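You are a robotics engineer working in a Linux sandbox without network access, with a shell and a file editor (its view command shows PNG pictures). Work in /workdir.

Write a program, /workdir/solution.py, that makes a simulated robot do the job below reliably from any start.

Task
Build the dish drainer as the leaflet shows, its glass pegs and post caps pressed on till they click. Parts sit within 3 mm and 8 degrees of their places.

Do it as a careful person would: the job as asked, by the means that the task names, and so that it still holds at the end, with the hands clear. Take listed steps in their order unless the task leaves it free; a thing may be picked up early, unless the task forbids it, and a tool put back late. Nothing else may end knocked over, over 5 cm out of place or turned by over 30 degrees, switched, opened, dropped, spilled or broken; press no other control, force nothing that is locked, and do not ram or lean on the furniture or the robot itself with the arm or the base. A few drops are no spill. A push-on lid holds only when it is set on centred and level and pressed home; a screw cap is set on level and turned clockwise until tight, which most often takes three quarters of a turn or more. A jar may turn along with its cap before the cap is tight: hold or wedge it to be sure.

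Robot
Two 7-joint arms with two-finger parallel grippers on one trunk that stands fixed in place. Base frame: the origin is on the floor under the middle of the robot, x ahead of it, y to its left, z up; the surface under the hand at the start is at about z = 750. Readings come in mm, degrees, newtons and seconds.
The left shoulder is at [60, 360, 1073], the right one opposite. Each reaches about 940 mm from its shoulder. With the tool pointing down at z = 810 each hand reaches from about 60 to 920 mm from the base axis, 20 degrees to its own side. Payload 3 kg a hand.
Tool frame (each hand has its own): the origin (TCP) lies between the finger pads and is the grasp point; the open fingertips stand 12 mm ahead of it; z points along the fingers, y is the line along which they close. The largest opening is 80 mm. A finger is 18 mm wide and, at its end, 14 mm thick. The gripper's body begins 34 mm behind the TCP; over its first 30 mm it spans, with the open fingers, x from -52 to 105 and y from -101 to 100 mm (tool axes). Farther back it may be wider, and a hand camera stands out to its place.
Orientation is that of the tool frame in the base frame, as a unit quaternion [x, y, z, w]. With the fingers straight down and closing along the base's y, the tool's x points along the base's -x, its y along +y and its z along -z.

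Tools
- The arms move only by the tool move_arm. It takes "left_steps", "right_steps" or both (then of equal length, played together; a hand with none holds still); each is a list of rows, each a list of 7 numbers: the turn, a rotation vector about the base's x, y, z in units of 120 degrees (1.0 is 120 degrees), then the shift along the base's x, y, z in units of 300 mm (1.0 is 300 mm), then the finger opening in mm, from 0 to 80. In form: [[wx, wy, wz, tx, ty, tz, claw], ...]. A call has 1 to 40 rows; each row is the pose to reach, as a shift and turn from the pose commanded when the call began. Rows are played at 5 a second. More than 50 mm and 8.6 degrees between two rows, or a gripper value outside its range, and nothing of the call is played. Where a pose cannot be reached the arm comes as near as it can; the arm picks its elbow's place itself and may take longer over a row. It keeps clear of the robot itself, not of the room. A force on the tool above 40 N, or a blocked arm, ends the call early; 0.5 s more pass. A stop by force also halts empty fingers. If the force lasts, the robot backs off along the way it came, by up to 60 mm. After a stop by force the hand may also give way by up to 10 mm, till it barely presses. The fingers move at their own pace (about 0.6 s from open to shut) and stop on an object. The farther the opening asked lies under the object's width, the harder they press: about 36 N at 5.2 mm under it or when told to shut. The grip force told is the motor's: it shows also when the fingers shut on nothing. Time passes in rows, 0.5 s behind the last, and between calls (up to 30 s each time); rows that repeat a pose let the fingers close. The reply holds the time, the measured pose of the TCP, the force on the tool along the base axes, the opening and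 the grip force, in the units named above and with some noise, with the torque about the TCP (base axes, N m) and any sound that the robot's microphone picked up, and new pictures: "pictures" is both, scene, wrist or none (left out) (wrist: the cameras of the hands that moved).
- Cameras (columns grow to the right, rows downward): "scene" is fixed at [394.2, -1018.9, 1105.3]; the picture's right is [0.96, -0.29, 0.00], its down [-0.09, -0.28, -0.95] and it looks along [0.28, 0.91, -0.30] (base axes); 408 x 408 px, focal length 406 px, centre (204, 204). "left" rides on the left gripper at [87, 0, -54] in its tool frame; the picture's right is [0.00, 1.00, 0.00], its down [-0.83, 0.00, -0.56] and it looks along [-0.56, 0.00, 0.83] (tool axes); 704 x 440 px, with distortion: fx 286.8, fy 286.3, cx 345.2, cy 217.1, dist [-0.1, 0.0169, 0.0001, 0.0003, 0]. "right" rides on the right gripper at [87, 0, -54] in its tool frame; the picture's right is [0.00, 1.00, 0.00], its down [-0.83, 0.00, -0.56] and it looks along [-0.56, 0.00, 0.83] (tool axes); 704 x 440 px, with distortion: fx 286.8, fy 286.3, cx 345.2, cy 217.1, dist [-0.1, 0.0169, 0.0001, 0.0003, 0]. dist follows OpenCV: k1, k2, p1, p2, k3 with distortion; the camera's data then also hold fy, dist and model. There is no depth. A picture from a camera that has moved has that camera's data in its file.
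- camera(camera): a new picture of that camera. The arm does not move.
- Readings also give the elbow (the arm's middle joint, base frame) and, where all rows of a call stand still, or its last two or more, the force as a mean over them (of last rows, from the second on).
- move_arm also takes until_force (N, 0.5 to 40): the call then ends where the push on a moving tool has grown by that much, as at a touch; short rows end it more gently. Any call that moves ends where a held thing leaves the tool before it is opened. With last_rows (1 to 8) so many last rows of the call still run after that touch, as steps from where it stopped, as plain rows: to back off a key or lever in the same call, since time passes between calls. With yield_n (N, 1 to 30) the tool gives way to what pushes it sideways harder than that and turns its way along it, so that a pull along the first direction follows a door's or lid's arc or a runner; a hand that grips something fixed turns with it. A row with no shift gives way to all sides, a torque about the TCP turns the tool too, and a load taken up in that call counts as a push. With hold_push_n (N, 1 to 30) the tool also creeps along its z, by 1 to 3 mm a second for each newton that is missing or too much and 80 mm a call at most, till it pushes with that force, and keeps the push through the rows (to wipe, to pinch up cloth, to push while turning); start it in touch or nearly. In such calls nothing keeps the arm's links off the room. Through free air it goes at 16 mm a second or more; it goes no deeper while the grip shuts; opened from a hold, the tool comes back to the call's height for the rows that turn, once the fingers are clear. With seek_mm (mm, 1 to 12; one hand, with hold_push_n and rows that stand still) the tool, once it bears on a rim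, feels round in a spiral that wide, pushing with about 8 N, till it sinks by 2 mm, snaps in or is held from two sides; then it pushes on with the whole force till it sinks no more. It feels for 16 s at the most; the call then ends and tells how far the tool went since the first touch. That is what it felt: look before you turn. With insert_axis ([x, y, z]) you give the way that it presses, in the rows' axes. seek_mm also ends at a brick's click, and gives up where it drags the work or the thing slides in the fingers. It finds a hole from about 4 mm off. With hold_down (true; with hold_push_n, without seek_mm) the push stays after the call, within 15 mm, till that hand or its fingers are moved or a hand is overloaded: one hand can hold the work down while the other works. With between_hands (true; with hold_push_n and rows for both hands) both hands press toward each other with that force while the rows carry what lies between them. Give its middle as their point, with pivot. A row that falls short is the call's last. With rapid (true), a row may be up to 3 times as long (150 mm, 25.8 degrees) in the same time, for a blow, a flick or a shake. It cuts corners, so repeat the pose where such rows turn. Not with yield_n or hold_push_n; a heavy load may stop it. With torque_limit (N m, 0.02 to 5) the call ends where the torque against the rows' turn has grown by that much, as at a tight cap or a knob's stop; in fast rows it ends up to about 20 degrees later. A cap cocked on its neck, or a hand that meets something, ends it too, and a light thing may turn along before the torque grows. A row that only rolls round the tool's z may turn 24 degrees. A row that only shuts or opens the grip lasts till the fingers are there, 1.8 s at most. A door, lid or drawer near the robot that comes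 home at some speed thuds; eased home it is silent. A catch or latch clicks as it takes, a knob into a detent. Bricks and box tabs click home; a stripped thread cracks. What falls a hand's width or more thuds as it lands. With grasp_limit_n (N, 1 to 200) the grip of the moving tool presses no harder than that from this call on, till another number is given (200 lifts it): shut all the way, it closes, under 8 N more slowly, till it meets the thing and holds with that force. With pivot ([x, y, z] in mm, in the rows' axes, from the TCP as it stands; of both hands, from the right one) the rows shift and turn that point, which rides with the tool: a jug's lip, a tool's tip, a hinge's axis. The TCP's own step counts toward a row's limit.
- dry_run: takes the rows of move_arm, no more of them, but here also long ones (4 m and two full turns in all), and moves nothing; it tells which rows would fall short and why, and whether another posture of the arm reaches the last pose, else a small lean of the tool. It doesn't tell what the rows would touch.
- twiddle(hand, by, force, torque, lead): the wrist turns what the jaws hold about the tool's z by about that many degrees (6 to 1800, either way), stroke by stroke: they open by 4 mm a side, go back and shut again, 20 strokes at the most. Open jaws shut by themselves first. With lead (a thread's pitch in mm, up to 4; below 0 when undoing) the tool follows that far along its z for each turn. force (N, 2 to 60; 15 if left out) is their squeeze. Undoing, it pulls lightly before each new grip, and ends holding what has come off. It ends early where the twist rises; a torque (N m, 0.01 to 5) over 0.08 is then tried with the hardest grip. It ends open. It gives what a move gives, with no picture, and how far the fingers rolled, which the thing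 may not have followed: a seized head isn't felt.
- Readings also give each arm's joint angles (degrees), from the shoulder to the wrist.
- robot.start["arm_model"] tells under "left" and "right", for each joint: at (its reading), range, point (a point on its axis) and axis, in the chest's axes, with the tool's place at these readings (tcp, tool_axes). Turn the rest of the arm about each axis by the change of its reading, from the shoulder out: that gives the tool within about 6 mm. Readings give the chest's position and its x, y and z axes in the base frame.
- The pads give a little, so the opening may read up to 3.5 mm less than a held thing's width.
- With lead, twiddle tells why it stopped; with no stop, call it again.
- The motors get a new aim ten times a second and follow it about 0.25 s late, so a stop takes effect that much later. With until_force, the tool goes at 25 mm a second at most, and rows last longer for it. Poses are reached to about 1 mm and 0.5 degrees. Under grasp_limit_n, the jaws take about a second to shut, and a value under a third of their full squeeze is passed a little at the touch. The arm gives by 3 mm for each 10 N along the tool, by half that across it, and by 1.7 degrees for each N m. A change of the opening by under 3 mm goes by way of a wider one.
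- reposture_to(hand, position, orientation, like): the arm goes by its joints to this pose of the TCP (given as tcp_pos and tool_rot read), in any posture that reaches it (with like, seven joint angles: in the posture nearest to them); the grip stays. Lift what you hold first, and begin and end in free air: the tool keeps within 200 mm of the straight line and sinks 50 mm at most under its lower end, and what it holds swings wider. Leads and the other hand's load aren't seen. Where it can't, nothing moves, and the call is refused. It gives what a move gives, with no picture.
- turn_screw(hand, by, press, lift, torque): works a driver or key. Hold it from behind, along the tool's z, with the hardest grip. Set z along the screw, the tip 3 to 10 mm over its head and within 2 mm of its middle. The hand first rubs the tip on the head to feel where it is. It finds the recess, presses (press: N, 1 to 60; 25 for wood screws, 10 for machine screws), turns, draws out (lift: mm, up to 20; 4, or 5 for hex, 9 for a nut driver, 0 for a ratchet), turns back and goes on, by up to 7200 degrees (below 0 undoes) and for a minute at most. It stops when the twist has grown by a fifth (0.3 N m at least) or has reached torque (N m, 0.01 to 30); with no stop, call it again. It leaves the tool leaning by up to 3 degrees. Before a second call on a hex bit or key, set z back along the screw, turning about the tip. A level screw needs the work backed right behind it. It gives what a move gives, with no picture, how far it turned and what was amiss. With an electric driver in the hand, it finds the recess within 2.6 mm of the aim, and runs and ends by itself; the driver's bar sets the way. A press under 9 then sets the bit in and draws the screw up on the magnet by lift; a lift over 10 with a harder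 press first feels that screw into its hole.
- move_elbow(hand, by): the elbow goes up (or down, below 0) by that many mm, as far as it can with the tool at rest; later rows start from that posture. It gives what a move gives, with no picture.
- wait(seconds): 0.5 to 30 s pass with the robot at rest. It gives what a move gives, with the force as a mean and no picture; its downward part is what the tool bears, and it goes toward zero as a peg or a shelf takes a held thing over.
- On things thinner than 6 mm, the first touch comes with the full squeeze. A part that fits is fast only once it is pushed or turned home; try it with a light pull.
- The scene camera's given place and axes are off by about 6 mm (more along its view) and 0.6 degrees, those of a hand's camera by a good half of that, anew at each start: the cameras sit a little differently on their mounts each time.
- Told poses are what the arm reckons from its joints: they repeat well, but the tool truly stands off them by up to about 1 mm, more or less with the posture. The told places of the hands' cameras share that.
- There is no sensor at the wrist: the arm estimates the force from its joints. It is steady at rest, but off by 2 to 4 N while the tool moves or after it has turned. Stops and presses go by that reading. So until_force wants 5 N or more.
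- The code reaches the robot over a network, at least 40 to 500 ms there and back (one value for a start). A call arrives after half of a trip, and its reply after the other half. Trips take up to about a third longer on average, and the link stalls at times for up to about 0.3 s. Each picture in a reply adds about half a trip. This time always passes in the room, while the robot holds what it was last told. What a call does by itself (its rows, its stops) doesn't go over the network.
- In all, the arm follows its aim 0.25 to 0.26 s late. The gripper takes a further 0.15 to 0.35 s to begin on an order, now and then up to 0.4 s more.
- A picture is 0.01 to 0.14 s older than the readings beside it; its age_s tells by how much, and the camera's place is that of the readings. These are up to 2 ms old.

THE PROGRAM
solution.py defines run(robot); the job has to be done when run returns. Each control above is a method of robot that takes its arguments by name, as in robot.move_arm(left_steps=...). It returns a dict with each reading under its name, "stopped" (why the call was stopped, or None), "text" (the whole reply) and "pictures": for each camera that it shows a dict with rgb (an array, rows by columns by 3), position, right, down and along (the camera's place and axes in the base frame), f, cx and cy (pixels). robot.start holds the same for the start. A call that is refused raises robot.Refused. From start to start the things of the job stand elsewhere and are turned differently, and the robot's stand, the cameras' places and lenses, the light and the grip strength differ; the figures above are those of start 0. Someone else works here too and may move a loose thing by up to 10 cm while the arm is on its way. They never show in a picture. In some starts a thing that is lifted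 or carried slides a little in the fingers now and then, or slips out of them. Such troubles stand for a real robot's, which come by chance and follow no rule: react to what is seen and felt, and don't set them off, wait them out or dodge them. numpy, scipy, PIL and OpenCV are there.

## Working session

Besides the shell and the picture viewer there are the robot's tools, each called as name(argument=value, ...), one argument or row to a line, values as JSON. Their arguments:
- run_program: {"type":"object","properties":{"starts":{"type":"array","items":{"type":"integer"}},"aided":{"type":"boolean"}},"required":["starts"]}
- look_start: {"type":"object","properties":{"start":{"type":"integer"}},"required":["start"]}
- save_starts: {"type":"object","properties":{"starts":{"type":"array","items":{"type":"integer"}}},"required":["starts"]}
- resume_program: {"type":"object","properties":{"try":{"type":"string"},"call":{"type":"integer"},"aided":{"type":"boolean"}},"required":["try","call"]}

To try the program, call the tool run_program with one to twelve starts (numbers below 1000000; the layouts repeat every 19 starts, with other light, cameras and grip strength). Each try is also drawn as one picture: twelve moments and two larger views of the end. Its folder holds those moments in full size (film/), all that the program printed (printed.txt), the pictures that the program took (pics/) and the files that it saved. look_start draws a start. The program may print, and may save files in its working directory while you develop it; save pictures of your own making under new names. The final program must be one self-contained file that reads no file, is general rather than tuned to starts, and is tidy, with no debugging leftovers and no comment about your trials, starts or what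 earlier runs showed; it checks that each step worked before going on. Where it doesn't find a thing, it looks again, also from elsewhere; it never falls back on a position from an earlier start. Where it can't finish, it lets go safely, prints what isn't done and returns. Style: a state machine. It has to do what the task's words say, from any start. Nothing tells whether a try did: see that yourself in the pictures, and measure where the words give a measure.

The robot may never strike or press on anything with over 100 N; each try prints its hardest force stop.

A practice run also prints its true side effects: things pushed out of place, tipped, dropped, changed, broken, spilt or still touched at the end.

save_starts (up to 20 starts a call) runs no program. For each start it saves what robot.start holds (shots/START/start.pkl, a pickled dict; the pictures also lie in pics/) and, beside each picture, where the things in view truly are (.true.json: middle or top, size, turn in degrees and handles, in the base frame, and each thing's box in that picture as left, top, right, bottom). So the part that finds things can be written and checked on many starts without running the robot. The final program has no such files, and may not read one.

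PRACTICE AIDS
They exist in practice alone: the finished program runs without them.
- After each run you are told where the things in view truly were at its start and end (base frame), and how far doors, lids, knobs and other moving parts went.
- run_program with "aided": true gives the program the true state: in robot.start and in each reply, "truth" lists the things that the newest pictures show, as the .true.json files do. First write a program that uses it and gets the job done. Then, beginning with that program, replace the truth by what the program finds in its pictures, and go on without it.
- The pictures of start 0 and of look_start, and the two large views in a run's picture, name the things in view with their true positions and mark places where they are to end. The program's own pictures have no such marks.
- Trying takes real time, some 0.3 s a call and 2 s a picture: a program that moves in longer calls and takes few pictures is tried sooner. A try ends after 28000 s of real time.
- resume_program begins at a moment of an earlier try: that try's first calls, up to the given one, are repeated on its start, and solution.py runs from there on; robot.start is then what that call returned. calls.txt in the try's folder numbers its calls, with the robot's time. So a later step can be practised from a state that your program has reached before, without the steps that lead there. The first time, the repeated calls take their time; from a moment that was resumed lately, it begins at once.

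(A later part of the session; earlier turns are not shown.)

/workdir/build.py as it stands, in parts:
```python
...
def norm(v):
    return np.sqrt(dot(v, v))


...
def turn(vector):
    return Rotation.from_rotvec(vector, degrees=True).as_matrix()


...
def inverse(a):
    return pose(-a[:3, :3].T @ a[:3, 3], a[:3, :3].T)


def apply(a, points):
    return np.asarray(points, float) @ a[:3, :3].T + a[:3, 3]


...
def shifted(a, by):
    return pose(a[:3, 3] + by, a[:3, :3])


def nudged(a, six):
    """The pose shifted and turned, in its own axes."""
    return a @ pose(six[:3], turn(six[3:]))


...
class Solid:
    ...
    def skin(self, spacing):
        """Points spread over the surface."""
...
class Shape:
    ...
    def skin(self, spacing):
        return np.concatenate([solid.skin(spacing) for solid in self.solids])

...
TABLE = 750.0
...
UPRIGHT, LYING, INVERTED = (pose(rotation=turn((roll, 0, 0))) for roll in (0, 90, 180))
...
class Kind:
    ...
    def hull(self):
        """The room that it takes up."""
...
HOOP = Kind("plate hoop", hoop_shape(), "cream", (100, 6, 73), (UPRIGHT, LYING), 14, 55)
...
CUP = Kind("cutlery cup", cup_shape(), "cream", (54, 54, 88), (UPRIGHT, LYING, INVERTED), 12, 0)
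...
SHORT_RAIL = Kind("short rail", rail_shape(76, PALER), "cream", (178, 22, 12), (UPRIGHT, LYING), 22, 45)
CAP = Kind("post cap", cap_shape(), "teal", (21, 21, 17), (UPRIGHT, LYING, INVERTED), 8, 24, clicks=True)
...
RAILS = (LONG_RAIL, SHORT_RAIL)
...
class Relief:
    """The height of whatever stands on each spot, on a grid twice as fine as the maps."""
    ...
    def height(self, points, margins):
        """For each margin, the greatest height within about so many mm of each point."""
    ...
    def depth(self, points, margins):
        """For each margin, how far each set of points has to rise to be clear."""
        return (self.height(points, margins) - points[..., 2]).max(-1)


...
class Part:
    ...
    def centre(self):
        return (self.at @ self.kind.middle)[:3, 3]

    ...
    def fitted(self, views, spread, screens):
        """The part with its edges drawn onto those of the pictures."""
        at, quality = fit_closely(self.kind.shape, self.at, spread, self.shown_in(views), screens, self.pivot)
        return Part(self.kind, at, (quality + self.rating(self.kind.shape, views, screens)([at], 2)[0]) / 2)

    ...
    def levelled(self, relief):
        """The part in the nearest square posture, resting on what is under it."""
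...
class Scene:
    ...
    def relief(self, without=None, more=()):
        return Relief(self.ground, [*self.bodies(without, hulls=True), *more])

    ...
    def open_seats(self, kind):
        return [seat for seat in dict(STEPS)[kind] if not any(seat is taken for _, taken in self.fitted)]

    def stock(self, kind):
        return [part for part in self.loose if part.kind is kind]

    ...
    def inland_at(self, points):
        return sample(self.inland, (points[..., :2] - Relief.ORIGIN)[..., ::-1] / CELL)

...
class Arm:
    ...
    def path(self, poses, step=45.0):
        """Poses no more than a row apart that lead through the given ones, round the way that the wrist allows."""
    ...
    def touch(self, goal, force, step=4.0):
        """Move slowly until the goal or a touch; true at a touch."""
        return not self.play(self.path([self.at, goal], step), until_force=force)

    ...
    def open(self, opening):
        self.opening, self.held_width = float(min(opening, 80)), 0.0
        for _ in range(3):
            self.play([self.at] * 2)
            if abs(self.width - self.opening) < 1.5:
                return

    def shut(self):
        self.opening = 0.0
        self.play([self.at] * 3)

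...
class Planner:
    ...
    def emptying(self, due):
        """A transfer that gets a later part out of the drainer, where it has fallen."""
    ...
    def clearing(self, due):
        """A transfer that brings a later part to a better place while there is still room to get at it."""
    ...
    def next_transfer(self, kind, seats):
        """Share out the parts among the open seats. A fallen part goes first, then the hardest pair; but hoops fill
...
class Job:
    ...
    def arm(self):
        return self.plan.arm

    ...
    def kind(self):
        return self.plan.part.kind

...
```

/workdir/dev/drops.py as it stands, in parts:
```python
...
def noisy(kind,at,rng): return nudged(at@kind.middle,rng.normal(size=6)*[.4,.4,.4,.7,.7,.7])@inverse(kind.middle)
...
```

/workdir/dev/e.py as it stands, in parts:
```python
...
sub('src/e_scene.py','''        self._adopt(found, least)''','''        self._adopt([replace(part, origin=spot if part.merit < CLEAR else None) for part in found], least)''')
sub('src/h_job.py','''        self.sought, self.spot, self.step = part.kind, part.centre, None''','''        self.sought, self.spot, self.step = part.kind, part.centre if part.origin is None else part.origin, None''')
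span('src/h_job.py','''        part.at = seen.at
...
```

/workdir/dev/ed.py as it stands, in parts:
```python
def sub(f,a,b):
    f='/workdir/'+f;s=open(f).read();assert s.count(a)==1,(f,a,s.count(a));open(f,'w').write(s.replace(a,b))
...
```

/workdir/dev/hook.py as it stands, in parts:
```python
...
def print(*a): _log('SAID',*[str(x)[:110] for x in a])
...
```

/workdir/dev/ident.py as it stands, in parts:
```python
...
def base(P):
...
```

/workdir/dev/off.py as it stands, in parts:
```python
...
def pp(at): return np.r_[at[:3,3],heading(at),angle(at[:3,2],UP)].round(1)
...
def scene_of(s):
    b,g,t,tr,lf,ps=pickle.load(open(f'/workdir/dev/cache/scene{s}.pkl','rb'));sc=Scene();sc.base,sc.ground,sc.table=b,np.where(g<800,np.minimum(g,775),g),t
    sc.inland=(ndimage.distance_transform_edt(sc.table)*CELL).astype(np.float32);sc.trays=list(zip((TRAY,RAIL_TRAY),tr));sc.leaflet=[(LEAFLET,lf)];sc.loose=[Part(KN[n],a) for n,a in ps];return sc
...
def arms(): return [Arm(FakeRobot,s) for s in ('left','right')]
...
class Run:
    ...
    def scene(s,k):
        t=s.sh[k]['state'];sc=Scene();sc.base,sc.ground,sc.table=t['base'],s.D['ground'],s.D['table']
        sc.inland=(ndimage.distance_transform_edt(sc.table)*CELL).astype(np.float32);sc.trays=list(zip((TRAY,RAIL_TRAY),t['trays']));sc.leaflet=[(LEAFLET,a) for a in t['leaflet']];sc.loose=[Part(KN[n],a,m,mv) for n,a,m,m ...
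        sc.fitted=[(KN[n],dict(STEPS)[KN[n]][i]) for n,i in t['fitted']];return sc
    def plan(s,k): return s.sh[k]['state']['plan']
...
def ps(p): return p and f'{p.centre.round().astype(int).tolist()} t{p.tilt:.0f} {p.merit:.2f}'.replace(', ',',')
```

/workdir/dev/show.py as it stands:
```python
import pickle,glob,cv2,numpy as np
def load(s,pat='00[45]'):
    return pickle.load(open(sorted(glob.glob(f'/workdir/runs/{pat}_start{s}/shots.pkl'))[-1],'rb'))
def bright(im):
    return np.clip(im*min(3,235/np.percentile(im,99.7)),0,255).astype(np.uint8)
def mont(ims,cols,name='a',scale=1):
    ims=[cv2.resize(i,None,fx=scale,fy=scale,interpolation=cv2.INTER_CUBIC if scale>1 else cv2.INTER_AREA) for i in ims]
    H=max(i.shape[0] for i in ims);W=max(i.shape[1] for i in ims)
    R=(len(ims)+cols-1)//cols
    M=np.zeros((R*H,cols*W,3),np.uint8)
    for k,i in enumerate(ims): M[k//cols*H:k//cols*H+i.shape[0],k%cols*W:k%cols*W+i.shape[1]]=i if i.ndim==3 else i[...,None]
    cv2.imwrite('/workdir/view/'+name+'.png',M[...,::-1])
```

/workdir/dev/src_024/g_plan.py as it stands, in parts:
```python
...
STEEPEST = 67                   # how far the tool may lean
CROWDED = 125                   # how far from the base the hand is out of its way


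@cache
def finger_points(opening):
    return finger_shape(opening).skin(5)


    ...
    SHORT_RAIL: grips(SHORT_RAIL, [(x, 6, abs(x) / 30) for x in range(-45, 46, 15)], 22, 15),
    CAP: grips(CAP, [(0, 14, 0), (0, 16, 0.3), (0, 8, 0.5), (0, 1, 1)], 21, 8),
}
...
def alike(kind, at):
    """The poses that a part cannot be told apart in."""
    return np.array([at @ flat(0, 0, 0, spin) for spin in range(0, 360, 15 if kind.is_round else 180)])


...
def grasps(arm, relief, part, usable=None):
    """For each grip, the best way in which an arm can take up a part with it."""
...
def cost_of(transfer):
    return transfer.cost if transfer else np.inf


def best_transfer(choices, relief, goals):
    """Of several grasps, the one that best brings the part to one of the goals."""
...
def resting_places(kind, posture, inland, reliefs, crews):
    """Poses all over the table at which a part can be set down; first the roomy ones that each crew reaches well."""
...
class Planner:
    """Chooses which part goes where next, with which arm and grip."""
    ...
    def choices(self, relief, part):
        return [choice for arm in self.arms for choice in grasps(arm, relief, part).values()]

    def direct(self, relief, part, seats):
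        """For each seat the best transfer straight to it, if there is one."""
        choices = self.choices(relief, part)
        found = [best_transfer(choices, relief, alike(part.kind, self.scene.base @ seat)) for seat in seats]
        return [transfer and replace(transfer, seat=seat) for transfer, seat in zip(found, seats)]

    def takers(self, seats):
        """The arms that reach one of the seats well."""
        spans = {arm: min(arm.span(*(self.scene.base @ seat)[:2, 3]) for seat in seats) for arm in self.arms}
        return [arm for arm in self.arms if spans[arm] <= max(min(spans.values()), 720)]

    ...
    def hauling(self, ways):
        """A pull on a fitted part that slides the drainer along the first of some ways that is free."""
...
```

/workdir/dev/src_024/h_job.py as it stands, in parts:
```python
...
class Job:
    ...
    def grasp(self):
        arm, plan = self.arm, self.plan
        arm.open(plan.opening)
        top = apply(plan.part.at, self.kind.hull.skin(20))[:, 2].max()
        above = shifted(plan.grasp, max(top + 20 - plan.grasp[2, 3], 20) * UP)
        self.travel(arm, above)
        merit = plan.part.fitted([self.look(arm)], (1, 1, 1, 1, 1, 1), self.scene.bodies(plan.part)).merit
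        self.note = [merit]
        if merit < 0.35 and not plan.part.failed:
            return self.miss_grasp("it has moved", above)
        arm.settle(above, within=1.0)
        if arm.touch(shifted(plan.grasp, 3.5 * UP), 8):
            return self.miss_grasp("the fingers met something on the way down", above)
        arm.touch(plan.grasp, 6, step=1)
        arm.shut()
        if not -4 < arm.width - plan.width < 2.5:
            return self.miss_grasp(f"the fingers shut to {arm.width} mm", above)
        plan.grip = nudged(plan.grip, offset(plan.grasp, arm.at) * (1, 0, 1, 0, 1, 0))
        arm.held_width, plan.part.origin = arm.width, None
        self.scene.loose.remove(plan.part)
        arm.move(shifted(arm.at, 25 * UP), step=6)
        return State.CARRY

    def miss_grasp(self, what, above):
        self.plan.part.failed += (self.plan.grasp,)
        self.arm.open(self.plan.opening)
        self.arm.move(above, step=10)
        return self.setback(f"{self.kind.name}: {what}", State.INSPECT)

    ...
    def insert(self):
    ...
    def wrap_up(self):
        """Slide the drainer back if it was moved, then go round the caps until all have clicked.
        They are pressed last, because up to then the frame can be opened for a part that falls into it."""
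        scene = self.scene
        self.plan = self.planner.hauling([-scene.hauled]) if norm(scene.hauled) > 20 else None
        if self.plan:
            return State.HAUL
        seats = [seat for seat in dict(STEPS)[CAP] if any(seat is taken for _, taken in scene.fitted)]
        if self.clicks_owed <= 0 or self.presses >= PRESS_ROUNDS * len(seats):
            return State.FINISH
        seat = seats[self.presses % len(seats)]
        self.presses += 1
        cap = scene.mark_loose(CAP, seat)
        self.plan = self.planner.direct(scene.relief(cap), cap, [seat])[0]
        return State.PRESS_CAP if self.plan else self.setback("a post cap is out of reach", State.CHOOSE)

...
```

```bash
cd /workdir && sed -n '/^class Planner/,$p' src/g_plan.py; grep "short rail" runs/024_start211/log.txt | cut -c1-150; for d in runs/014_start2 runs/016_start116; do grep "short rail" $d/log.txt | cut -c1-150; done
```

```text
class Planner:
    """Chooses which part goes where next, with which arm and grip."""
    DETOUR = 4.0                # what setting a part down on the way is reckoned to cost
    AWKWARD = 7.0               # the cost from which that is thought of

    def __init__(self, scene, arms):
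        self.scene, self.arms = scene, arms

    def choices(self, relief, part):
        return [choice for arm in self.arms for choice in grasps(arm, relief, part).values()]

    def direct(self, relief, part, seats):
        """For each seat the best transfer straight to it, if there is one."""
        choices = self.choices(relief, part)
        found = [best_transfer(choices, relief, alike(part.kind, self.scene.base @ seat)) for seat in seats]
        return [transfer and replace(transfer, seat=seat) for transfer, seat in zip(found, seats)]

    def takers(self, seats):
        """The arms that reach one of the seats well."""
        spans = {arm: min(arm.span(*(self.scene.base @ seat)[:2, 3]) for seat in seats) for arm in self.arms}
        return [arm for arm in self.arms if spans[arm] <= max(min(spans.values()), 720)]

    def righting(self, kind, seats, relief):
        """A function that tells what it costs to get a lying part upright, in a seat or on the table."""
        places = resting_places(kind, UPRIGHT, self.scene.inland, [relief], [self.takers(seats)])
        goals = [(0, [self.scene.base @ seat for seat in seats]), (self.DETOUR, places[:10 if kind.is_round else 120])]
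        tolls = {arm: {} for arm in self.arms}
        for arm, grip, (toll, poses) in itertools.product(self.arms, GRIPS[kind] + ODD_GRIPS.get(kind, []), goals):
            if poses and 90 - STEEPEST < lean(grip.at) < STEEPEST:
                tools = np.concatenate([alike(kind, at) for at in poses]) @ grip.at
                toll += release_cost(arm, relief, tools, grip.width).min()
                if toll < tolls[arm].get(grip, np.inf):
                    tolls[arm][grip] = toll
        return lambda part: min((choice.cost + tolls[arm][grip] for arm in self.arms
                                 for grip, choice in grasps(arm, relief, part, tolls[arm]).items()), default=np.inf)

    def detour(self, part, seats, limit=np.inf):
        """The best transfer to a place from which the part, once it is due, reaches a seat within a cost.
        It stands the part there or, failing that, lays it down so that it can be stood up."""
        kind, best = part.kind, None
        now, later = self.scene.relief(part), self.scene.when_due(kind).relief(part)
        choices = sorted(self.choices(now, part), key=cost_of)
        if not choices:
            return None
        crews = {choice.arm for choice in choices if choice.cost < choices[0].cost + 1.5}, self.takers(seats)
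        postures = (UPRIGHT,) if kind in RAILS else (UPRIGHT, LYING)
        ways = list(zip(postures, (alike, lowered)))
        ways += [(posture, toppling) for posture in postures if kind.extent(posture)[2] < 25]
        righting = cache(lambda: self.righting(kind, seats, later))
        for posture, variants in ways if part.tilt > 20 else ways[:1]:
            for weighed, place in enumerate(resting_places(kind, posture, self.scene.inland, (now, later), crews)):
                if posture is LYING:
                    onward = righting()(Part(kind, place))
                    worthwhile = onward < min(limit, cost_of(best) - 1)
                    first = worthwhile and best_transfer(choices, now, variants(kind, place))
                else:
                    first = best_transfer(choices, now, variants(kind, place))
                    onward = first and min(map(cost_of, self.direct(later, Part(kind, place), seats)))
                if first and onward < limit and first.cost / 3 + onward < cost_of(best):
                    best = replace(first, cost=first.cost / 3 + onward, topples=variants is toppling)
                if cost_of(best) < (1 + self.DETOUR + weighed / 20 if posture is LYING else 1 + weighed / 5):
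                    break
            if best:
                break
        return best

    def dragging(self, part):
        """A pull with the shut fingertips, pressed on a part, to where there is room to grasp it."""
        relief, fingers = self.scene.relief(part), finger_points(0)
        points = apply(part.at, part.kind.shape.skin(5))
        if np.ptp(points[:, 2]) > 65:
            return None
        tops = np.c_[points[:, :2], Relief(0 * self.scene.ground, [(part.kind.shape, part.at)]).height(points, [2])[0]]
        crest = [top for top in tops if top[2] > tops[norm((tops - top)[:, :2]) < 9, 2].max() - 2]
        crest = sorted(crest, key=lambda top: norm((top - points.mean(0))[:2]))[::len(crest) // 6 + 1]
        tools = np.array([tool_pose(top, yaw, pitch) @ pose((-edge, 0, -12)) for top in crest
                          for pitch, edge in ((0, 0), (-25, 6.5)) for yaw in range(0, 360, 30)])
        costs, sunk = norm(tools[:, :3, 3] - points.mean(0)) / 15, max(relief.depth(points, [0])[0], 0)
        ways = [length * turn((0, 0, yaw))[0] for length in (25, 50, 80) for yaw in range(0, 360, 20)]
        ways = [0 * UP] + [way for way in ways
                           if relief.depth(points + np.linspace(0, way, 12)[:, None], [0]).max() < sunk + 2
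                           and self.scene.inland_at(part.centre + way) > 40]
        gains = [min(map(cost_of, self.choices(relief, Part(part.kind, shifted(part.at, way)))), default=np.inf)
                 + 3 * np.mean(relief.height(points + way, [10, 20, 35]) > points[:, 2] + 3) for way in ways]
        for way in np.array(ways)[np.argsort(gains)[:np.sum(np.array(gains) + 1 < gains[0])]]:
            sweep = np.concatenate([pose(share * way) @ tools for share in (0, 0.25, 0.5, 0.75, 1)])
            caught = np.where(relief.depth(apply_each(sweep, fingers), [2])[0] > -3, np.inf, 0)
            totals = [costs + (hand_cost(arm, relief, sweep) + caught).reshape(5, -1).max(0) for arm in self.arms]
            arm, tool = np.unravel_index(np.argmin(totals), np.shape(totals))
            if np.isfinite(totals[arm][tool]):
                return Transfer(0, self.arms[arm], part, tools[tool], inverse(part.at) @ tools[tool], 0, 0,
                                shifted(part.at, way))
        return None

    def making_room(self, part, most):
        """A transfer that takes away a neighbour, fitted or not, if no more than so many keep the hands from a part."""
        scene, trial, blockers = self.scene, copy.copy(self.scene), []
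        locked = (PEG, CAP, *FRAME) if sum(arm.clicks for arm in self.arms) > len(STUDS) else (PEG,)
        trial.loose, trial.fitted = [], [(kind, seat) for kind, seat in scene.fitted if kind in locked]
        if not self.choices(trial.relief(), part):
            return None
        movable = {Part(kind, scene.base @ seat): seat for kind, seat in scene.fitted if kind not in locked}
        movable |= {other: None for other in scene.loose if other is not part}
        for other in sorted(movable, key=lambda other: -norm(other.centre - part.centre)):
            trial.loose.append(other)
            if norm(other.centre - part.centre) < 300 and not self.choices(trial.relief(), part):
                blockers.append(trial.loose.pop())
        if not 0 < len(blockers) <= most:
            return None
        rails = [other for other in movable if other.kind in RAILS and movable[other] is not None]
        return next(filter(None, (self.removal(other, movable[other], part) for other in blockers[::-1] + rails)), None)

    def removal(self, other, seat, part):
        """A transfer toward taking another part, loose or in a seat, out of the way of one."""
        scene = self.scene
        if seat is None:
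            seats = sorted(scene.open_seats(other.kind), key=lambda place: -distance(scene.base @ place, part.at))
            ways = self.direct(scene.relief(other), other, seats) if other.kind is part.kind is scene.due else []
            return next(filter(None, ways), None) or self.detour(other, seats)
        kind, seat = scene.topmost(other.kind, seat)
        transfer = self.detour(scene.mark_loose(kind, seat), [seat])
        if not transfer:
            scene.mark_fitted(scene.loose[-1], seat)
        return transfer

    def hauling(self, ways):
        """A pull on a fitted part that slides the drainer along the first of some ways that is free."""
        scene, trial = self.scene, copy.copy(self.scene)
        outside = [(part.kind.hull, part.at) for part in scene.loose if scene.off_base(part.centre) > 0]
        around = Relief(scene.ground, [*scene.trays, *scene.leaflet, *outside])
        sole = apply(scene.base, np.mgrid[-147:148:7, -92:93:8, 10:11].reshape(3, -1).T)
        for way in ways:
            if (around.height(sole + np.linspace(0, way, 9)[1:, None], [0]).max() > TABLE + 4
                    or scene.inland_at(sole + way).min() < 10):
                continue
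            found = []
            for kind, seat in [entry for entry in scene.fitted if not entry[0].is_round][-5:]:
                trial.base, trial.fitted = scene.base, [entry for entry in scene.fitted if entry[1] is not seat]
                handle = Part(kind, scene.base @ seat)
                choices = self.choices(trial.relief(), handle)
                for choice in choices:
                    choice.cost += abs(np.cross((choice.grasp - scene.base)[:3, 3], unit(way))[2]) / 15
                trial.base = shifted(scene.base, way)
                found.append(best_transfer(choices, trial.relief(), shifted(handle.at, way)[None]))
            if any(found):
                return replace(min(found, key=cost_of), hauls=True)
        return None

    def giving_way(self, part):
        """A pull that slides the drainer away from a part that lies beside it."""
        if not 0 < self.crowding(part) < CROWDED:
            return None
        trial, ways = copy.copy(self.scene), []
        for length, yaw in itertools.product(range(40, 141, 20), range(0, 360, 90)):
            way = turn((0, 0, heading(self.scene.base) + yaw))[:, 0]
            trial.base = shifted(self.scene.base, (length - 8) * way)
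            if (room := trial.off_base(part.centre)) > self.scene.off_base(part.centre) + 20:
                cost = min(map(cost_of, self.choices(trial.relief(part), part)), default=40 - room / 10)
                ways.append((cost + length / 40, length * way))
        return self.hauling([way for _, way in sorted(ways, key=lambda entry: entry[0])])

    def freeing(self, part):
        """A step toward getting at a part that no hand can take up."""
        return (self.making_room(part, 1 + part.moves) or self.dragging(part) or self.giving_way(part)
                or self.making_room(part, np.inf))

    def crowding(self, part):
        """How far a hand over the part may reach over the base."""
        return max(CROWDED - self.scene.off_base(part.centre), 0)

    def emptying(self, due):
        """A transfer that gets a later part out of the drainer, where it has fallen."""
        for kind, seats in STEPS[KINDS.index(due) + 1:]:
            for part in self.scene.stock(kind):
                if self.scene.off_base(part.centre) < 0:
                    if transfer := self.detour(part, seats) or self.freeing(part):
                        return transfer
        return None

    def clearing(self, due):
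        """A transfer that brings a later part to a better place while there is still room to get at it."""
        for kind, seats in STEPS[KINDS.index(due) + 1:]:
            for part in self.scene.stock(kind):
                if not part.moves and (part.tilt > 20 or self.crowding(part)):
                    now = min(map(cost_of, self.choices(self.scene.relief(part), part)), default=np.inf)
                    later = min(map(cost_of, self.direct(self.scene.when_due(kind).relief(part), part, seats)))
                    if later > now + 3 and (transfer := self.detour(part, seats, later - 2)):
                        return transfer
        return None

    def next_transfer(self, kind, seats):
        """Share out the parts among the open seats. A fallen part goes first, then the hardest pair; but hoops fill
        their slots from the far end, so that they are not carried over each other."""
        parts = sorted(self.scene.stock(kind), key=lambda part: self.scene.off_base(part.centre))
        seats = sorted(seats, key=lambda seat: -distance(self.scene.base @ seat, parts[-1].at))
        table = [self.direct(self.scene.relief(part), part, seats) for part in parts]
        costs = np.array([[min(cost_of(transfer), 12) for transfer in row] for row in table])
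        urgency = costs + [[self.crowding(part) / 10 + 100 * (part.tilt > 20)] for part in parts]
        if kind is HOOP:
            rows, columns = np.indices(costs.shape)
            costs, urgency = costs + 0.05 * (rows - columns) ** 2, urgency - 10 * columns
        for row, column in sorted(zip(*linear_sum_assignment(costs)), key=lambda pair: -urgency[pair]):
            part, transfer = parts[row], table[row][column]
            if cost_of(transfer) > self.AWKWARD + 2 * part.moves:
                transfer = self.detour(part, [seats[column]], cost_of(transfer) - self.DETOUR) or transfer
            if transfer := transfer or min(table[row], key=cost_of) or self.freeing(part):
                return transfer
        return None


choose  t718 4s  == short rail right 0.48 [535.9 -443.8 761.2] -> [533.0 -51.3 857.0] tilt 3 seat lean 3 0
SAID Setback: no short rail is at hand
choose  t834 3s  == short rail right 10.28 [595.1 -320.9 772.2] -> [657.5 -270.0 758.0] tilt 3 DOWN0 lean 0 0
choose  t880 2s  == short rail left 6.33 [657.5 -270.0 764.0] -> [552.5 450.0 750.0] tilt 0 DOWN0 lean 15 15
choose  t934 0s  == short rail left 3.70 [552.5 450.0 756.0] -> [789.6 10.0 857.4] tilt 0 seat lean 0 0
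choose  t663 3s  == short rail right 16.95 [535.8 -443.6 761.2] -> [680.0 -285.0 758.0] DOWN lean 12 15
choose  t691 3s  == short rail left 7.61 [680.0 -285.0 764.0] -> [770.0 262.5 758.0] DOWN lean 30 30
choose  t741 0s  == short rail left 2.94 [770.0 262.5 764.0] -> [790.4 10.5 856.2] seat lean 0 0
choose  t791 0s  == short rail right 0.05 [595.0 -320.2 772.6] -> [532.5 -51.5 856.5] seat lean 0 0
choose  t802 6s  == short rail right 0.48 [536.1 -443.2 761.8] -> [533.8 -51.4 857.1] tilt 3 seat lean 3 0
choose  t869 3s  == short rail right 10.22 [595.1 -320.4 772.8] -> [657.5 -270.0 758.0] tilt 0 DOWN0 lean 0 0
choose  t907 2s  == short rail left 6.25 [657.5 -270.0 764.0] -> [492.5 375.0 750.0] tilt 0 DOWN0 lean 15 15
choose  t966 0s  == short rail left 3.43 [492.5 375.0 756.0] -> [790.8 10.9 858.0] tilt 0 seat lean 0 0
```

```bash
cd /workdir && export OMP_NUM_THREADS=1 && grep -n "^def resting_places" -A42 src/g_plan.py; cat > dev/t211.py <<'E'
from off import *
R=Run('024_start211');sc=R.scene(92);print([ps(p) for p in sc.stock(SHORT_RAIL)],[ps(p) for p in R.scene(91).stock(SHORT_RAIL)])
part=[p for p in R.scene(91).stock(SHORT_RAIL) if p.centre[2]<800][0];sc.loose.append(part)
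A=arms();P=Planner(sc,A);seats=sc.open_seats(SHORT_RAIL);now=sc.relief(part)
print('direct',P.direct(now,part,seats),[(c.arm.side,round(c.cost,1)) for c in sorted(P.choices(now,part),key=cost_of)][:3],[a.side for a in P.takers(seats)])
ch=sorted(P.choices(now,part),key=cost_of)
pl=resting_places(SHORT_RAIL,UPRIGHT,sc.inland,(now,now),({A[1]},P.takers(seats)));print(len(pl))
for place in pl[:40]:
    f=best_transfer(ch,now,alike(SHORT_RAIL,place));q=Part(SHORT_RAIL,place)
    print(pp(place),'%.1f'%cost_of(f),'%.1f'%min(map(cost_of,P.direct(now,q,seats))),'%.1f'%min(map(cost_of,grasps(A[0],now,q).values()),default=np.inf))
E
cd dev && python t211.py
```

```text
272:def resting_places(kind, posture, inland, reliefs, crews):
273-    """Poses all over the table at which a part can be set down; first the roomy ones that each crew reaches well."""
274-    height = np.max([relief.layers[0][::2, ::2] for relief in reliefs], 0)
275-    levels = [TABLE, TABLE + PLATE]
276-    if kind is HOOP and posture is LYING:       # it also lies across empty slots
277-        height, levels = ndimage.grey_closing(height, 15), levels + [TABLE + 21]
278-    bare = sum(ndimage.distance_transform_edt(np.abs(height - level) < 1.5) * CELL for level in levels)
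279-    bare = np.minimum(bare, inland - 20).astype(np.float32)
280-    room = ndimage.distance_transform_edt(height < TABLE + 35) * CELL
281-    merit = np.minimum(room, 130) / 25 + np.minimum(bare, 45) / 15 + np.minimum(inland, 120) / 50
282-    for arms in crews:
283-        merit -= np.maximum(np.min([arm.span(MAP_X, MAP_Y) for arm in arms], 0) - 660, 0) / 25
284-    cells, extent, places = np.argwhere(bare[::3, ::3] > 12) * 3, kind.extent(posture)[:2], []
285-    yaws = [0] if kind.is_round and posture is UPRIGHT else np.arange(12) * (30 if posture is LYING else 15)
286-    for yaw in yaws:
287-        spine = np.linspace(-0.5, 0.5, 15)[:, None] * (turn((0, 0, yaw))[:2, :2] @ (extent - extent.min())) / CELL
288-        fitting = cells[sample(bare, (cells[:, None] + spine)[..., ::-1]).min(1) > 0.65 * extent.min() + 6]
289-        if kind.is_round and posture is LYING:
290-            track = np.outer((-100, 100), turn((0, 0, yaw))[:2, 1]) / CELL
291-            fitting = fitting[sample(inland, (fitting[:, None] + track)[..., ::-1]).min(1) > 0]
292-        while len(fitting):
293-            cell = tuple(fitting[merit[tuple(fitting.T)].argmax()])
294-            places.append((merit[cell], kind.resting(posture, MAP_X[cell], MAP_Y[cell], height[cell], yaw)))
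295-            fitting = fitting[norm(fitting - cell) * CELL > 45 + 6 * len(yaws)]
296-    return [at for _, at in sorted(places, key=lambda place: -place[0])]
297-
298-
299-class Planner:
300-    """Chooses which part goes where next, with which arm and grip."""
301-    DETOUR = 4.0                # what setting a part down on the way is reckoned to cost
302-    AWKWARD = 7.0               # the cost from which that is thought of
303-
304-    def __init__(self, scene, arms):
305-        self.scene, self.arms = scene, arms
306-
307-    def choices(self, relief, part):
308-        return [choice for arm in self.arms for choice in grasps(arm, relief, part).values()]
309-
310-    def direct(self, relief, part, seats):
311-        """For each seat the best transfer straight to it, if there is one."""
312-        choices = self.choices(relief, part)
313-        found = [best_transfer(choices, relief, alike(part.kind, self.scene.base @ seat)) for seat in seats]
314-        return [transfer and replace(transfer, seat=seat) for transfer, seat in zip(found, seats)]
[] ['[595,-321,772] t0 0.94', '[532,-50,863] t0 0.88']
direct [None] [('right', np.float64(0.0)), ('right', np.float64(0.5)), ('right', np.float64(0.5))] ['left']
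174
[567.5 112.5 750.   30.    0. ] inf inf inf
[575.  127.5 750.    0.    0. ] inf inf inf
[575.  127.5 750.   15.    0. ] inf inf inf
[575.  127.5 750.  165.    0. ] inf inf inf
[ 627.5 -270.   758.    45.     0. ] 1.3 inf inf
[ 612.5 -277.5  758.    60.     0. ] 1.3 inf inf
[ 612.5 -285.   758.    75.     0. ] 1.7 inf inf
[ 642.5 -270.   758.    30.     0. ] 1.3 inf inf
[ 605.  -292.5  758.    90.     0. ] 2.9 inf inf
[ 657.5 -270.   758.   135.     0. ] 1.3 inf 5.3
[ 672.5 -270.   758.   150.     0. ] 1.3 inf inf
[ 627.5 -165.   750.     0.     0. ] inf inf inf
[ 680.  -277.5  758.   120.     0. ] 1.3 inf inf
[ 687.5 -285.   758.   105.     0. ] 1.3 inf inf
[695.  127.5 750.    0.    0. ] inf inf inf
[695.  127.5 750.   15.    0. ] inf inf inf
[ 680. -285.  758.  165.    0.] 2.8 14.4 10.5
[ 650.  -142.5  750.    15.     0. ] inf inf inf
[ 575.  -442.5  750.     0.     0. ] 1.3 inf inf
[ 575.  -442.5  750.    15.     0. ] 1.7 inf inf
[ 575.  -442.5  750.   165.     0. ] 1.3 inf inf
[575.  412.5 750.    0.    0. ] inf inf inf
[575.  427.5 750.   15.    0. ] inf 7.2 4.8
[575.  427.5 750.  165.    0. ] inf 7.2 1.3
[ 567.5 -457.5  750.    30.     0. ] 1.3 inf inf
[ 567.5 -457.5  750.   150.     0. ] 1.3 inf inf
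[ 552.5 -472.5  750.    45.     0. ] 1.4 inf inf
[ 552.5 -472.5  750.   135.     0. ] 1.4 inf inf
[567.5 442.5 750.   30.    0. ] inf 5.0 3.6
[567.5 442.5 750.  150.    0. ] inf 6.8 0.7
[ 747.5 -142.5  750.     0.     0. ] inf inf inf
[ 552.5 -487.5  750.    60.     0. ] 1.4 inf inf
[ 552.5 -487.5  750.   120.     0. ] 1.4 inf inf
[552.5 450.  750.   45.    0. ] inf 3.7 2.0
[552.5 457.5 750.  135.    0. ] inf 6.6 1.6
[ 747.5 -307.5  758.    60.     0. ] 1.4 inf inf
[755. 270. 758.  90.   0.] inf 2.9 1.6
[762.5 270.  758.  105.    0. ] inf 3.3 1.6
[770. 270. 758.  75.   0.] inf 2.9 0.5
[770.  277.5 758.  120.    0. ] inf 4.0 0.5
```

```bash
cd /workdir && cat dev/drops.py; sed -n '/^def route/,/^def resting_places/p' src/g_plan.py | head -30; ls dev/cache | head -50 | tr '\n' ' '
```

```text
from off import *
from multiprocessing import Pool
def lay(sc,kind,posture,x,y,yaw,rng):
    at=kind.resting(posture,x,y,TABLE,yaw);rel=Relief(sc.ground,[b for b in sc.bodies() if kind is not CAP or b[1][2,3]<800]);d=rel.depth(apply(at,kind.hull.skin(4)),[0])[0]
    return noisy(kind,shifted(at,d*UP),rng),d
def noisy(kind,at,rng): return nudged(at@kind.middle,rng.normal(size=6)*[.4,.4,.4,.7,.7,.7])@inverse(kind.middle)
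def case(ki,n):
    rng=np.random.default_rng(n*10+ki);kind=KINDS[ki];sc=scene_of(int(rng.integers(19))).when_due(kind);seats=sc.open_seats(kind);st=sc.stock(kind)
    for i in rng.permutation(len(seats))[:rng.integers(len(seats))]: sc.mark_fitted(sc.stock(kind)[0],seats[i])
    p=sc.stock(kind)[0];sc.loose.remove(p)
    while True:
        u=rng.random();xy=(p.centre*u+(1-u)*(sc.base@sc.open_seats(kind)[0])[:3,3])[:2]+rng.normal(size=2)*45
        if os.environ.get('IN'):xy=apply(sc.base,(rng.uniform(-145,145),rng.uniform(-90,90),0))[:2]
        po=int(rng.integers(len(kind.postures)) if kind in (CUP,CAP,*RAILS) else 1)
        at,d=lay(sc,kind,kind.postures[po],*xy,rng.random()*360,rng)
        if d<(13 if os.environ.get('IN') else 26 if kind not in RAILS else 100):break
    p=Part(kind,at);sc.loose.append(p);return sc,p,rng,f'{kind.name[-4:]}{n} {"ULI"[po]} {apply(inverse(sc.base),p.centre)[:2].round().astype(int).tolist()} h{d:.0f} ob{sc.off_base(p.centre):.0f}:'
def one(a):
    sc,p,rng,o=case(*a);kind=p.kind;P=Planner(sc,arms());t0=time.time();ok=False
    for step in range(40):
        due=next(k for k in KINDS if sc.open_seats(k))
        t=P.emptying(due) or P.next_transfer(due,sc.open_seats(due))
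        if not t:o+=' NONE';break
        if t.hauls:sc.base=shifted(sc.base,.88*(t.goal-t.part.at)[:3,3]);o+=' HAUL';continue
        mine=t.part is p;sc.loose.remove(t.part)
        o+=' '+('' if mine else '~'+t.part.kind.name[-4:])+t.arm.side[0]+(f'{t.cost:.0f}/{lean(t.grasp):.0f}>{lean(t.goal@t.grip):.0f}' if mine else '')
        if t.seat is not None:
            sc.fitted.append((t.part.kind,t.seat))
            if mine: ok=True;break
            continue
        g=t.goal
        if t.topples:
            k=np.argmax(np.abs(g[2,:3])*[0,kind is HOOP,kind in RAILS]) if not kind.is_round else None
            c=Part(kind,g).centre
            if k is None:
                z=g[:3,2];tz=UP*np.sign(z[2]) if kind is CAP and abs(z[2])>.7 else unit(z*[1,1,0]);Rm=swing(z,tz)@g[:3,:3];h=kind.size[2]/2 if abs(tz[2])>.5 else kind.size[0]/2
            else: Rm=swing(g[:3,k]*np.sign(g[2,k]),UP)@g[:3,:3];h=kind.size[k]/2
            g=pose((*c[:2],sc.relief().height(c,[0])[0]+h),Rm)@inverse(kind.middle)
        q=Part(t.part.kind,noisy(t.part.kind,g,rng),moves=t.part.moves+1);sc.loose.append(q);o+='['+('drag' if not t.width else 'T' if t.topples else '')+('L' if q.tilt>45 else 'U')+']'
        if mine:p=q
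    return a[0],ok,step+1,time.time()-t0,o
if __name__=='__main__':
    ks=[int(c) for c in sys.argv[1]];N=int(sys.argv[2]);R=[];[R.append(x) or open("cache/drops.log","a").write(x[4]+" %.0fs\n"%x[3]) for x in Pool(2).imap(one,[(k,n) for k in ks for n in range(N)])]
    for k in ks:
        r=[x for x in R if x[0]==k];print(KINDS[k].name,sum(x[1] for x in r),'/',len(r),'steps %.1f tmax %.0f'%(np.mean([x[2] for x in r]),max(x[3] for x in r)))
        for x in r:
            if not x[1] or len(sys.argv)>3:print('  ',x[4][:260],'%.0fs'%x[3])
def route(arm, relief, goal, load, bends=()):
    """Poses that lead up, across and down to a goal, no higher than the things on the way call for; if that is
    easily done, by way of some bends."""
    start, best = arm.ready if arm.resting else arm.at, None
    tips = np.vstack([finger_points(arm.width), finger_points(arm.opening), load])
    aside = (520, arm.sign * 200, (start[2, 3] + goal[2, 3]) / 2)
    for toll, via in ((0, []), (-40, bends), (60, [pose(aside, start[:3, :3]), pose(aside, goal[:3, :3])])):
        path = np.array([start, *arm.path([start, *via, goal], 12)])
        rise = np.max([relief.depth(apply_each(path, tips), [15])[0],
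                       relief.depth(apply_each(path, HAND_POINTS), [4])[0],
                       relief.depth(arm.posture(path)[1], [0])[0]], 0)
        rise[np.cumprod(rise > 500) > 0] = 0
        height = np.max(path[:, 2, 3] + rise) + 22
        if best is None or height + toll < best[0]:
            best = height + toll, height, via
    _, height, via = best
    if height > 1180:
        raise Blocked("no clear way")
    up, *across = (shifted(at, max(height - at[2, 3], 0) * UP) for at in (start, *via, goal))
    ascent, descent = [up, up] * bool(height > start[2, 3]), [across[-1], goal] * bool(height > goal[2, 3])
    return [start] * arm.resting + ascent + across + descent


def close_poses(arm, relief, tool):
    """Two poses, side by side behind one of the tool's, that look at what lies between its fingers there."""
    found = []
    for side in (-1, 1):
        tries = np.array([shifted(nudged(tool, (0, side * aside, -80, 0, 0, 0)), rise * UP)
                          for rise in range(0, 151, 25) for aside in (55, 20, -10)])
        clear = relief.depth(apply_each(tries, finger_points(80)), [10])[0] < -10
cal0None.pkl cal10None.pkl cal11None.pkl cal12None.pkl cal13None.pkl cal14None.pkl cal15None.pkl cal16None.pkl cal17None.pkl cal18None.pkl cal1None.pkl cal2None.pkl cal3None.pkl cal4006.pkl cal4None.pkl cal5None.pkl cal6None.pkl cal7None.pkl cal8None.pkl cal9None.pkl cases dropcols drops.log found_015_100_107.pkl found_015_100_115.pkl found_015_100_26.pkl found_015_101_137.pkl found_015_101_196.pkl found_015_101_224.pkl found_015_101_38.pkl found_015_102_39.pkl found_015_102_51.pkl found_015_102_74.pkl found_015_102_91.pkl found_015_103_11.pkl found_015_103_116.pkl found_015_103_40.pkl found_015_103_67.pkl found_015_104_100.pkl found_015_104_25.pkl found_015_104_53.pkl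 found_015_104_83.pkl found_015_105_132.pkl found_015_105_15.pkl found_015_105_52.pkl found_015_106_16.pkl found_015_106_241.pkl found_015_106_371.pkl found_015_106_392.pkl found_015_106_415.pkl 
```

```bash
cd /workdir && export OMP_NUM_THREADS=1 && cat > dev/whole.py <<'E'
from off import *
from drops import noisy
from multiprocessing import Pool
def moved(sc,rng,what):
    for _ in range(300):
        way=rng.uniform(40,100)*turn((0,0,rng.uniform(0,360)))[0]
        if what=='base':
            around=Relief(sc.ground,[*sc.trays,*sc.leaflet,*[(p.kind.hull,p.at) for p in sc.loose]]);sole=apply(sc.base,np.mgrid[-150:151:6,-95:96:5,10:11].reshape(3,-1).T)+way
            if around.height(sole,[2.5]).max()<TABLE+4 and sc.inland_at(sole).min()>5:sc.base=shifted(sc.base,way);return 'base%s'%way[:2].round().astype(int).tolist()
        else:
            free=[p for p in sc.loose if p.kind in(CUP,CAP,*RAILS)];p=free[rng.integers(len(free))];pts=apply(p.at,p.kind.hull.skin(4))+way
            if pts[:,2].min()<TABLE+3 and sc.relief(p).height(pts,[2.5]).max()<TABLE+4 and sc.inland_at(pts).min()>5:p.at=shifted(p.at,way);return p.kind.name+str(p.centre[:2].round().astype(int).tolist())
    return 'none'
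def one(a):
    s,n,what=a;rng=np.random.default_rng(s*100+n);sc=scene_of(s);sc.base=nudged(sc.base,rng.normal(size=6)*[1,1,0,0,0,.3]);o=f'{s}/{n} '+(moved(sc,rng,what) if what else '')+':'
    if what and 'none' in o:return True,o
    P=Planner(sc,arms());t0=time.time();step=None;worst=0
    for i in range(60):
        due=sc.due
        if due is None:return True,o+f' ok n{i} worst {worst:.0f} {time.time()-t0:.0f}s'
        t=P.emptying(due) or due is not step and P.clearing(due)
        if not t:step=due;t=P.next_transfer(due,sc.open_seats(due))
        if not t:return False,o+f' NONE {due.name} {[ps(p) for p in sc.stock(due)]} seats {[(sc.base@q)[:2,3].round().astype(int).tolist() for q in sc.open_seats(due)]}'
        if t.hauls:w=.88*(t.goal-t.part.at)[:3,3];sc.base=shifted(sc.base,w);sc.hauled=sc.hauled+w;o+=' HAUL%s'%w[:2].round().astype(int).tolist();continue
        sc.loose.remove(t.part);kind=t.part.kind;worst=max(worst,t.cost)
        if t.seat is not None:sc.fitted.append((kind,t.seat));continue
        g=Part(kind,t.goal).levelled(sc.relief()).at if t.topples else t.goal
        sc.loose.append(Part(kind,noisy(kind,g,rng),moves=t.part.moves+1));o+=' '+kind.name[-4:].strip()+('~' if not t.width else '')
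    return False,o+' LOOP'
if __name__=='__main__':
    jobs=eval(sys.argv[1]);f=open('cache/'+sys.argv[2],'w')
    for ok,o in Pool(2).imap(one,jobs):f.write(o+'\n');f.flush()
    f.write('END\n');f.close()
E
cd dev; (nohup python whole.py "[(s,n,'base') for n in range(2) for s in range(19)]" w_base.log >/dev/null 2>cache/w.err &); cd ..; grep -h -A1 "drainer is not" runs/01[3-9]*/log.txt runs/02*/log.txt | grep -o "\[[^]]*\]$" | tr '\n' ' '; echo; grep -h -o -E "a [a-z ]+ (is not where it was seen|has been moved)" runs/01[46]*/log.txt runs/024_start2{00,01,02,03,04,05,06,08,09,10,11}/log.txt | sort | uniq -c; sleep 420; cat dev/cache/w_base.log dev/cache/w.err
```

```text
[-2.9 -0.9 -0.8 -0.0] [-0.6 -0.3 0.0 -0.0] [-9.8 0.4 0.2 -0.1] [21.8 51.4 -0.1 -0.2] [0.9 -1.6 -0.2 0.1] 
      3 a corner post is not where it was seen
      2 a cutlery cup is not where it was seen
      1 a long rail is not where it was seen
      1 a post cap has been moved
      2 a short rail is not where it was seen
0/0 base[-10, 76]: ok n20 worst 7 12s
1/0 base[43, -47]: cap rail ok n22 worst 5 19s
2/0 base[-30, -32]: cap ok n21 worst 7 14s
3/0 base[-67, 24]: ok n20 worst 5 9s
4/0 base[59, -19]: cap ok n21 worst 7 14s
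5/0 base[-43, -20]: rail ok n21 worst 5 16s
6/0 base[-41, 7]: cap cap ok n22 worst 6 19s
7/0 base[-45, -2]: ok n20 worst 5 17s
8/0 base[-33, 37]: cap ok n21 worst 4 27s
9/0 base[42, 15]: ok n20 worst 5 21s
10/0 base[-77, -27]: rail~ ok n21 worst 8 12s
11/0 base[-34, 23]: cup cap cap cap ok n24 worst 9 26s
12/0 base[-46, -22]: cup rail ok n22 worst 7 63s
13/0 base[-42, -1]: rail ok n21 worst 5 23s
14/0 base[-44, 12]: ok n20 worst 6 17s
15/0 base[-79, 24]: cap cap ok n22 worst 13 19s
16/0 base[9, -42]: ok n20 worst 7 15s
17/0 base[-22, 41]: rail~ ok n21 worst 5 17s
18/0 none:
0/1 base[72, -13]: NONE plate hoop ['[572,197,795] t0 0.00'] seats [[834, -63]]
1/1 base[67, -13]: rail ok n21 worst 6 22s
2/1 base[49, -1]: cap NONE short rail ['[595,-320,772] t0 0.00'] seats [[841, 10]]
3/1 base[44, -12]: hoop hoop NONE short rail ['[580,-310,772] t0 0.00'] seats [[865, 11]]
4/1 base[40, 32]: cap ok n21 worst 7 13s
5/1 base[85, 2]: cap ok n21 worst 5 13s
6/1 base[-45, -12]: rail cap cap ok n23 worst 5 23s
7/1 base[-86, 26]: ok n20 worst 4 10s
8/1 base[50, -24]: cap cap cap ok n23 worst 7 27s
9/1 base[86, -19]: cap cap ok n22 worst 5 15s
10/1 base[13, -42]: rail ok n21 worst 5 18s
11/1 base[34, -30]: cup cap cap cup ok n24 worst 10 31s
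12/1 base[-43, 20]: cup rail rail ok n23 worst 7 24s
13/1 base[37, 17]: cap ok n21 worst 5 15s
14/1 base[-38, 14]: ok n20 worst 6 14s
15/1 base[-58, 35]: cap cap ok n22 worst 13 18s
16/1 base[-38, -27]: cap cap ok n22 worst 5 18s
17/1 base[57, -24]: rail~ ok n21 worst 7 19s
18/1 none:
END
```

```bash
cd /workdir && export OMP_NUM_THREADS=1 && python - <<'E'
import sys;sys.path.insert(0,'dev')
from ed import *
sub('src/g_plan.py','''CROWDED = 125                   # how far from the base the hand is out of its way
''','''CROWDED = 125                   # how far from the base the hand is out of its way
NEARER = 44                     # how far the drainer may be slid and still be in its place
''')
sub('src/g_plan.py','[(0, 14, 0), (0, 16, 0.3), (0, 8, 0.5), (0, 1, 1)], 21, 8)','[(0, 15.5, 0), (0, 8, 0.5), (0, 1, 1)], 21, 8)')
sub('src/g_plan.py','''    def freeing(self, part):''','''    def bringing_near(self, parts):
        """A short pull on the drainer toward the robot, for parts that can be taken up but reach no seat."""
        if norm(self.scene.hauled) > 10 or not any(self.choices(self.scene.relief(part), part) for part in parts):
            return None
        return self.hauling([-NEARER * turn((0, 0, yaw))[0] for yaw in sorted(range(-60, 61, 15), key=abs)])

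    def freeing(self, part):''')
sub('src/g_plan.py','''            if transfer := transfer or min(table[row], key=cost_of) or self.freeing(part):
                return transfer
        return None
''','''            if transfer := transfer or min(table[row], key=cost_of) or self.freeing(part):
                return transfer
        return self.bringing_near(parts)
''')
sub('src/h_job.py','if norm(scene.hauled) > 20 else None','if norm(scene.hauled) > NEARER + 2 else None')
sub('src/h_job.py','''        arm.touch(plan.grasp, 6, step=1)
        arm.shut()
''','''        arm.touch(plan.grasp, 6, step=1)
        if self.kind is HOOP and 3 < plan.part.tilt < 20:
            self.stand_up()
        arm.shut()
''')
sub('src/h_job.py','''    def miss_grasp(self, what, above):''','''    def stand_up(self):
        """Bring a leaning part upright over its foot, so that shutting the fingers does not drag what it stands in."""
        arm, part = self.arm, self.plan.part
        over_foot = shifted(arm.at, (part.at - self.plan.grasp @ inverse(self.plan.grip))[:3, 3] * (1, 1, 0))
        if self.scene.relief(part).depth(apply(over_foot, finger_points(self.plan.width)), [1.25])[0] < 0:
            arm.touch(over_foot, 8, step=2)

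    def miss_grasp(self, what, above):''')
E
cat > dev/t207b.py <<'E'
from off import *
R=Run('024_start207')
for k,x in enumerate(R.sh):
    if x['tag']=='grasp' and x['state']['plan']['kind']=='plate hoop':
        p=R.plan(k);sc=R.scene(k);part=R.part(k,sc);w=(part.at-p['grasp']@inverse(p['grip']))[:3,3]*(1,1,0)
        print(k,round(part.tilt),w,sc.relief(part).depth(apply(shifted(p['grasp'],w),finger_points(p['width'])),[1.25])[0],p['opening'])
E
cd dev; python t207b.py; python whole.py "[(0,1,'base'),(2,1,'base'),(3,1,'base')]+[(2,n,None) for n in range(5)]" w2.log; cat cache/w2.log
```

```text
10 0 [ 0. -0. -0.] -32.67746389951401 22
17 12 [10.63  0.46  0.  ] -37.574081591808635 22
111 8 [8.35 0.23 0.  ] -2.4915804453210058 22
152 10 [10.32  0.22  0.  ] -32.05356187282416 22
175 11 [11.28  0.16  0.  ] -32.600313788465655 22
180 11 [11.13  0.1   0.  ] -32.15961810492479 22
0/1 base[72, -13]: HAUL[-39, 0] ok n21 worst 8 25s
2/1 base[49, -1]: cap HAUL[-39, 0] NONE short rail ['[595,-320,772] t0 0.00'] seats [[802, 10]]
3/1 base[44, -12]: hoop hoop HAUL[-39, 0] rail ok n24 worst 9 24s
2/0 : cap rail rail ok n23 worst 10 16s
2/1 : cap rail ok n22 worst 10 17s
2/2 : cap rail rail ok n23 worst 10 18s
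2/3 : cap rail ok n22 worst 10 17s
2/4 : cap rail ok n22 worst 8 12s
END
```

```bash
cd /workdir && export OMP_NUM_THREADS=1 && python - <<'E'
import sys;sys.path.insert(0,'dev')
from ed import *
sub('src/g_plan.py','''                    onward = first and min(map(cost_of, self.direct(later, Part(kind, place), seats)))
''','''                    onward = first and self.onward_cost(later, Part(kind, place), seats, relay)
''')
sub('src/g_plan.py','''        postures = (UPRIGHT,) if kind in RAILS else (UPRIGHT, LYING)
''','''        relay = crews[1] if crews[0].isdisjoint(crews[1]) and not part.moves else []
        postures = (UPRIGHT,) if kind in RAILS else (UPRIGHT, LYING)
''')
sub('src/g_plan.py','''    def righting(self, kind, seats, relief):''','''    def onward_cost(self, relief, part, seats, relay):
        """What it costs to get a standing part to a seat: straight or, by some arms, with one more stop."""
        straight = min(map(cost_of, self.direct(relief, part, seats)))
        taken_over = [choice.cost for arm in relay for choice in grasps(arm, relief, part).values()]
        return min(straight, 3 * self.DETOUR + min(taken_over, default=np.inf))

    def righting(self, kind, seats, relief):''')
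E
cd dev; python whole.py "[(2,1,'base'),(3,1,'base')]" w2.log; cat cache/w2.log; (nohup python whole.py "[(s,n,None) for n in range(2) for s in range(19)]+[(s,n,'part') for n in range(5) for s in range(19)]" w3.log >/dev/null 2>cache/w.err &) ; sleep 500; cat cache/w3.log | cut -c1-170
```

```text
2/1 base[49, -1]: cap rail rail cap ok n24 worst 14 22s
3/1 base[44, -12]: hoop hoop rail rail HAUL[6, -35] NONE short rail ['[515,105,756] t0 0.00'] seats [[871, -23]]
END
0/0 : hoop ok n21 worst 6 8s
1/0 : rail ok n21 worst 5 16s
2/0 : cap rail ok n22 worst 19 14s
3/0 : rail ok n21 worst 7 16s
4/0 : cap ok n21 worst 7 12s
5/0 : ok n20 worst 5 15s
6/0 : rail cap cap cap ok n24 worst 5 23s
7/0 : rail cap cap ok n23 worst 4 22s
8/0 : cap ok n21 worst 6 25s
9/0 : cap ok n21 worst 5 15s
10/0 : rail ok n21 worst 5 12s
11/0 : cup rail cap ok n23 worst 8 24s
12/0 : cup rail cap cap ok n24 worst 7 23s
13/0 : cap ok n21 worst 5 19s
14/0 : cap cap ok n22 worst 5 20s
15/0 : cap cap ok n22 worst 11 34s
16/0 : ok n20 worst 7 34s
17/0 : rail~ ok n21 worst 7 20s
18/0 : cap rail cap ok n23 worst 6 35s
0/1 : hoop ok n21 worst 6 10s
1/1 : rail ok n21 worst 5 19s
2/1 : cap rail rail ok n23 worst 19 17s
3/1 : rail rail ok n22 worst 15 14s
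4/1 : cap ok n21 worst 7 13s
5/1 : ok n20 worst 5 17s
6/1 : rail cap cap cap ok n24 worst 5 26s
7/1 : rail cap cap ok n23 worst 4 25s
8/1 : cap ok n21 worst 6 28s
9/1 : cap ok n21 worst 5 17s
10/1 : rail ok n21 worst 5 13s
11/1 : cup rail cap ok n23 worst 8 26s
12/1 : cup rail cap cap ok n24 worst 7 25s
13/1 : cap ok n21 worst 5 21s
14/1 : cap cap ok n22 worst 5 20s
15/1 : cap cap ok n22 worst 11 38s
16/1 : ok n20 worst 7 36s
17/1 : rail~ ok n21 worst 7 19s
18/1 : cap rail cap ok n23 worst 6 33s
0/0 post cap[840, -379]: hoop ok n21 worst 5 10s
1/0 post cap[886, -199]: rail ok n21 worst 5 19s
2/0 post cap[900, -332]: rail cap~ cap ok n23 worst 19 21s
3/0 short rail[603, -445]: rail rail ok n22 worst 12 14s
4/0 post cap[768, -329]: cap ok n21 worst 7 11s
5/0 post cap[757, -35]: cap ok n21 worst 5 13s
6/0 post cap[543, -463]: rail cap cap cap ok n24 worst 5 25s
7/0 post cap[850, -182]: rail cap cap ok n23 worst 4 26s
8/0 post cap[591, -327]: cap ok n21 worst 6 27s
9/0 post cap[479, -11]: cap cap ok n22 worst 5 14s
```

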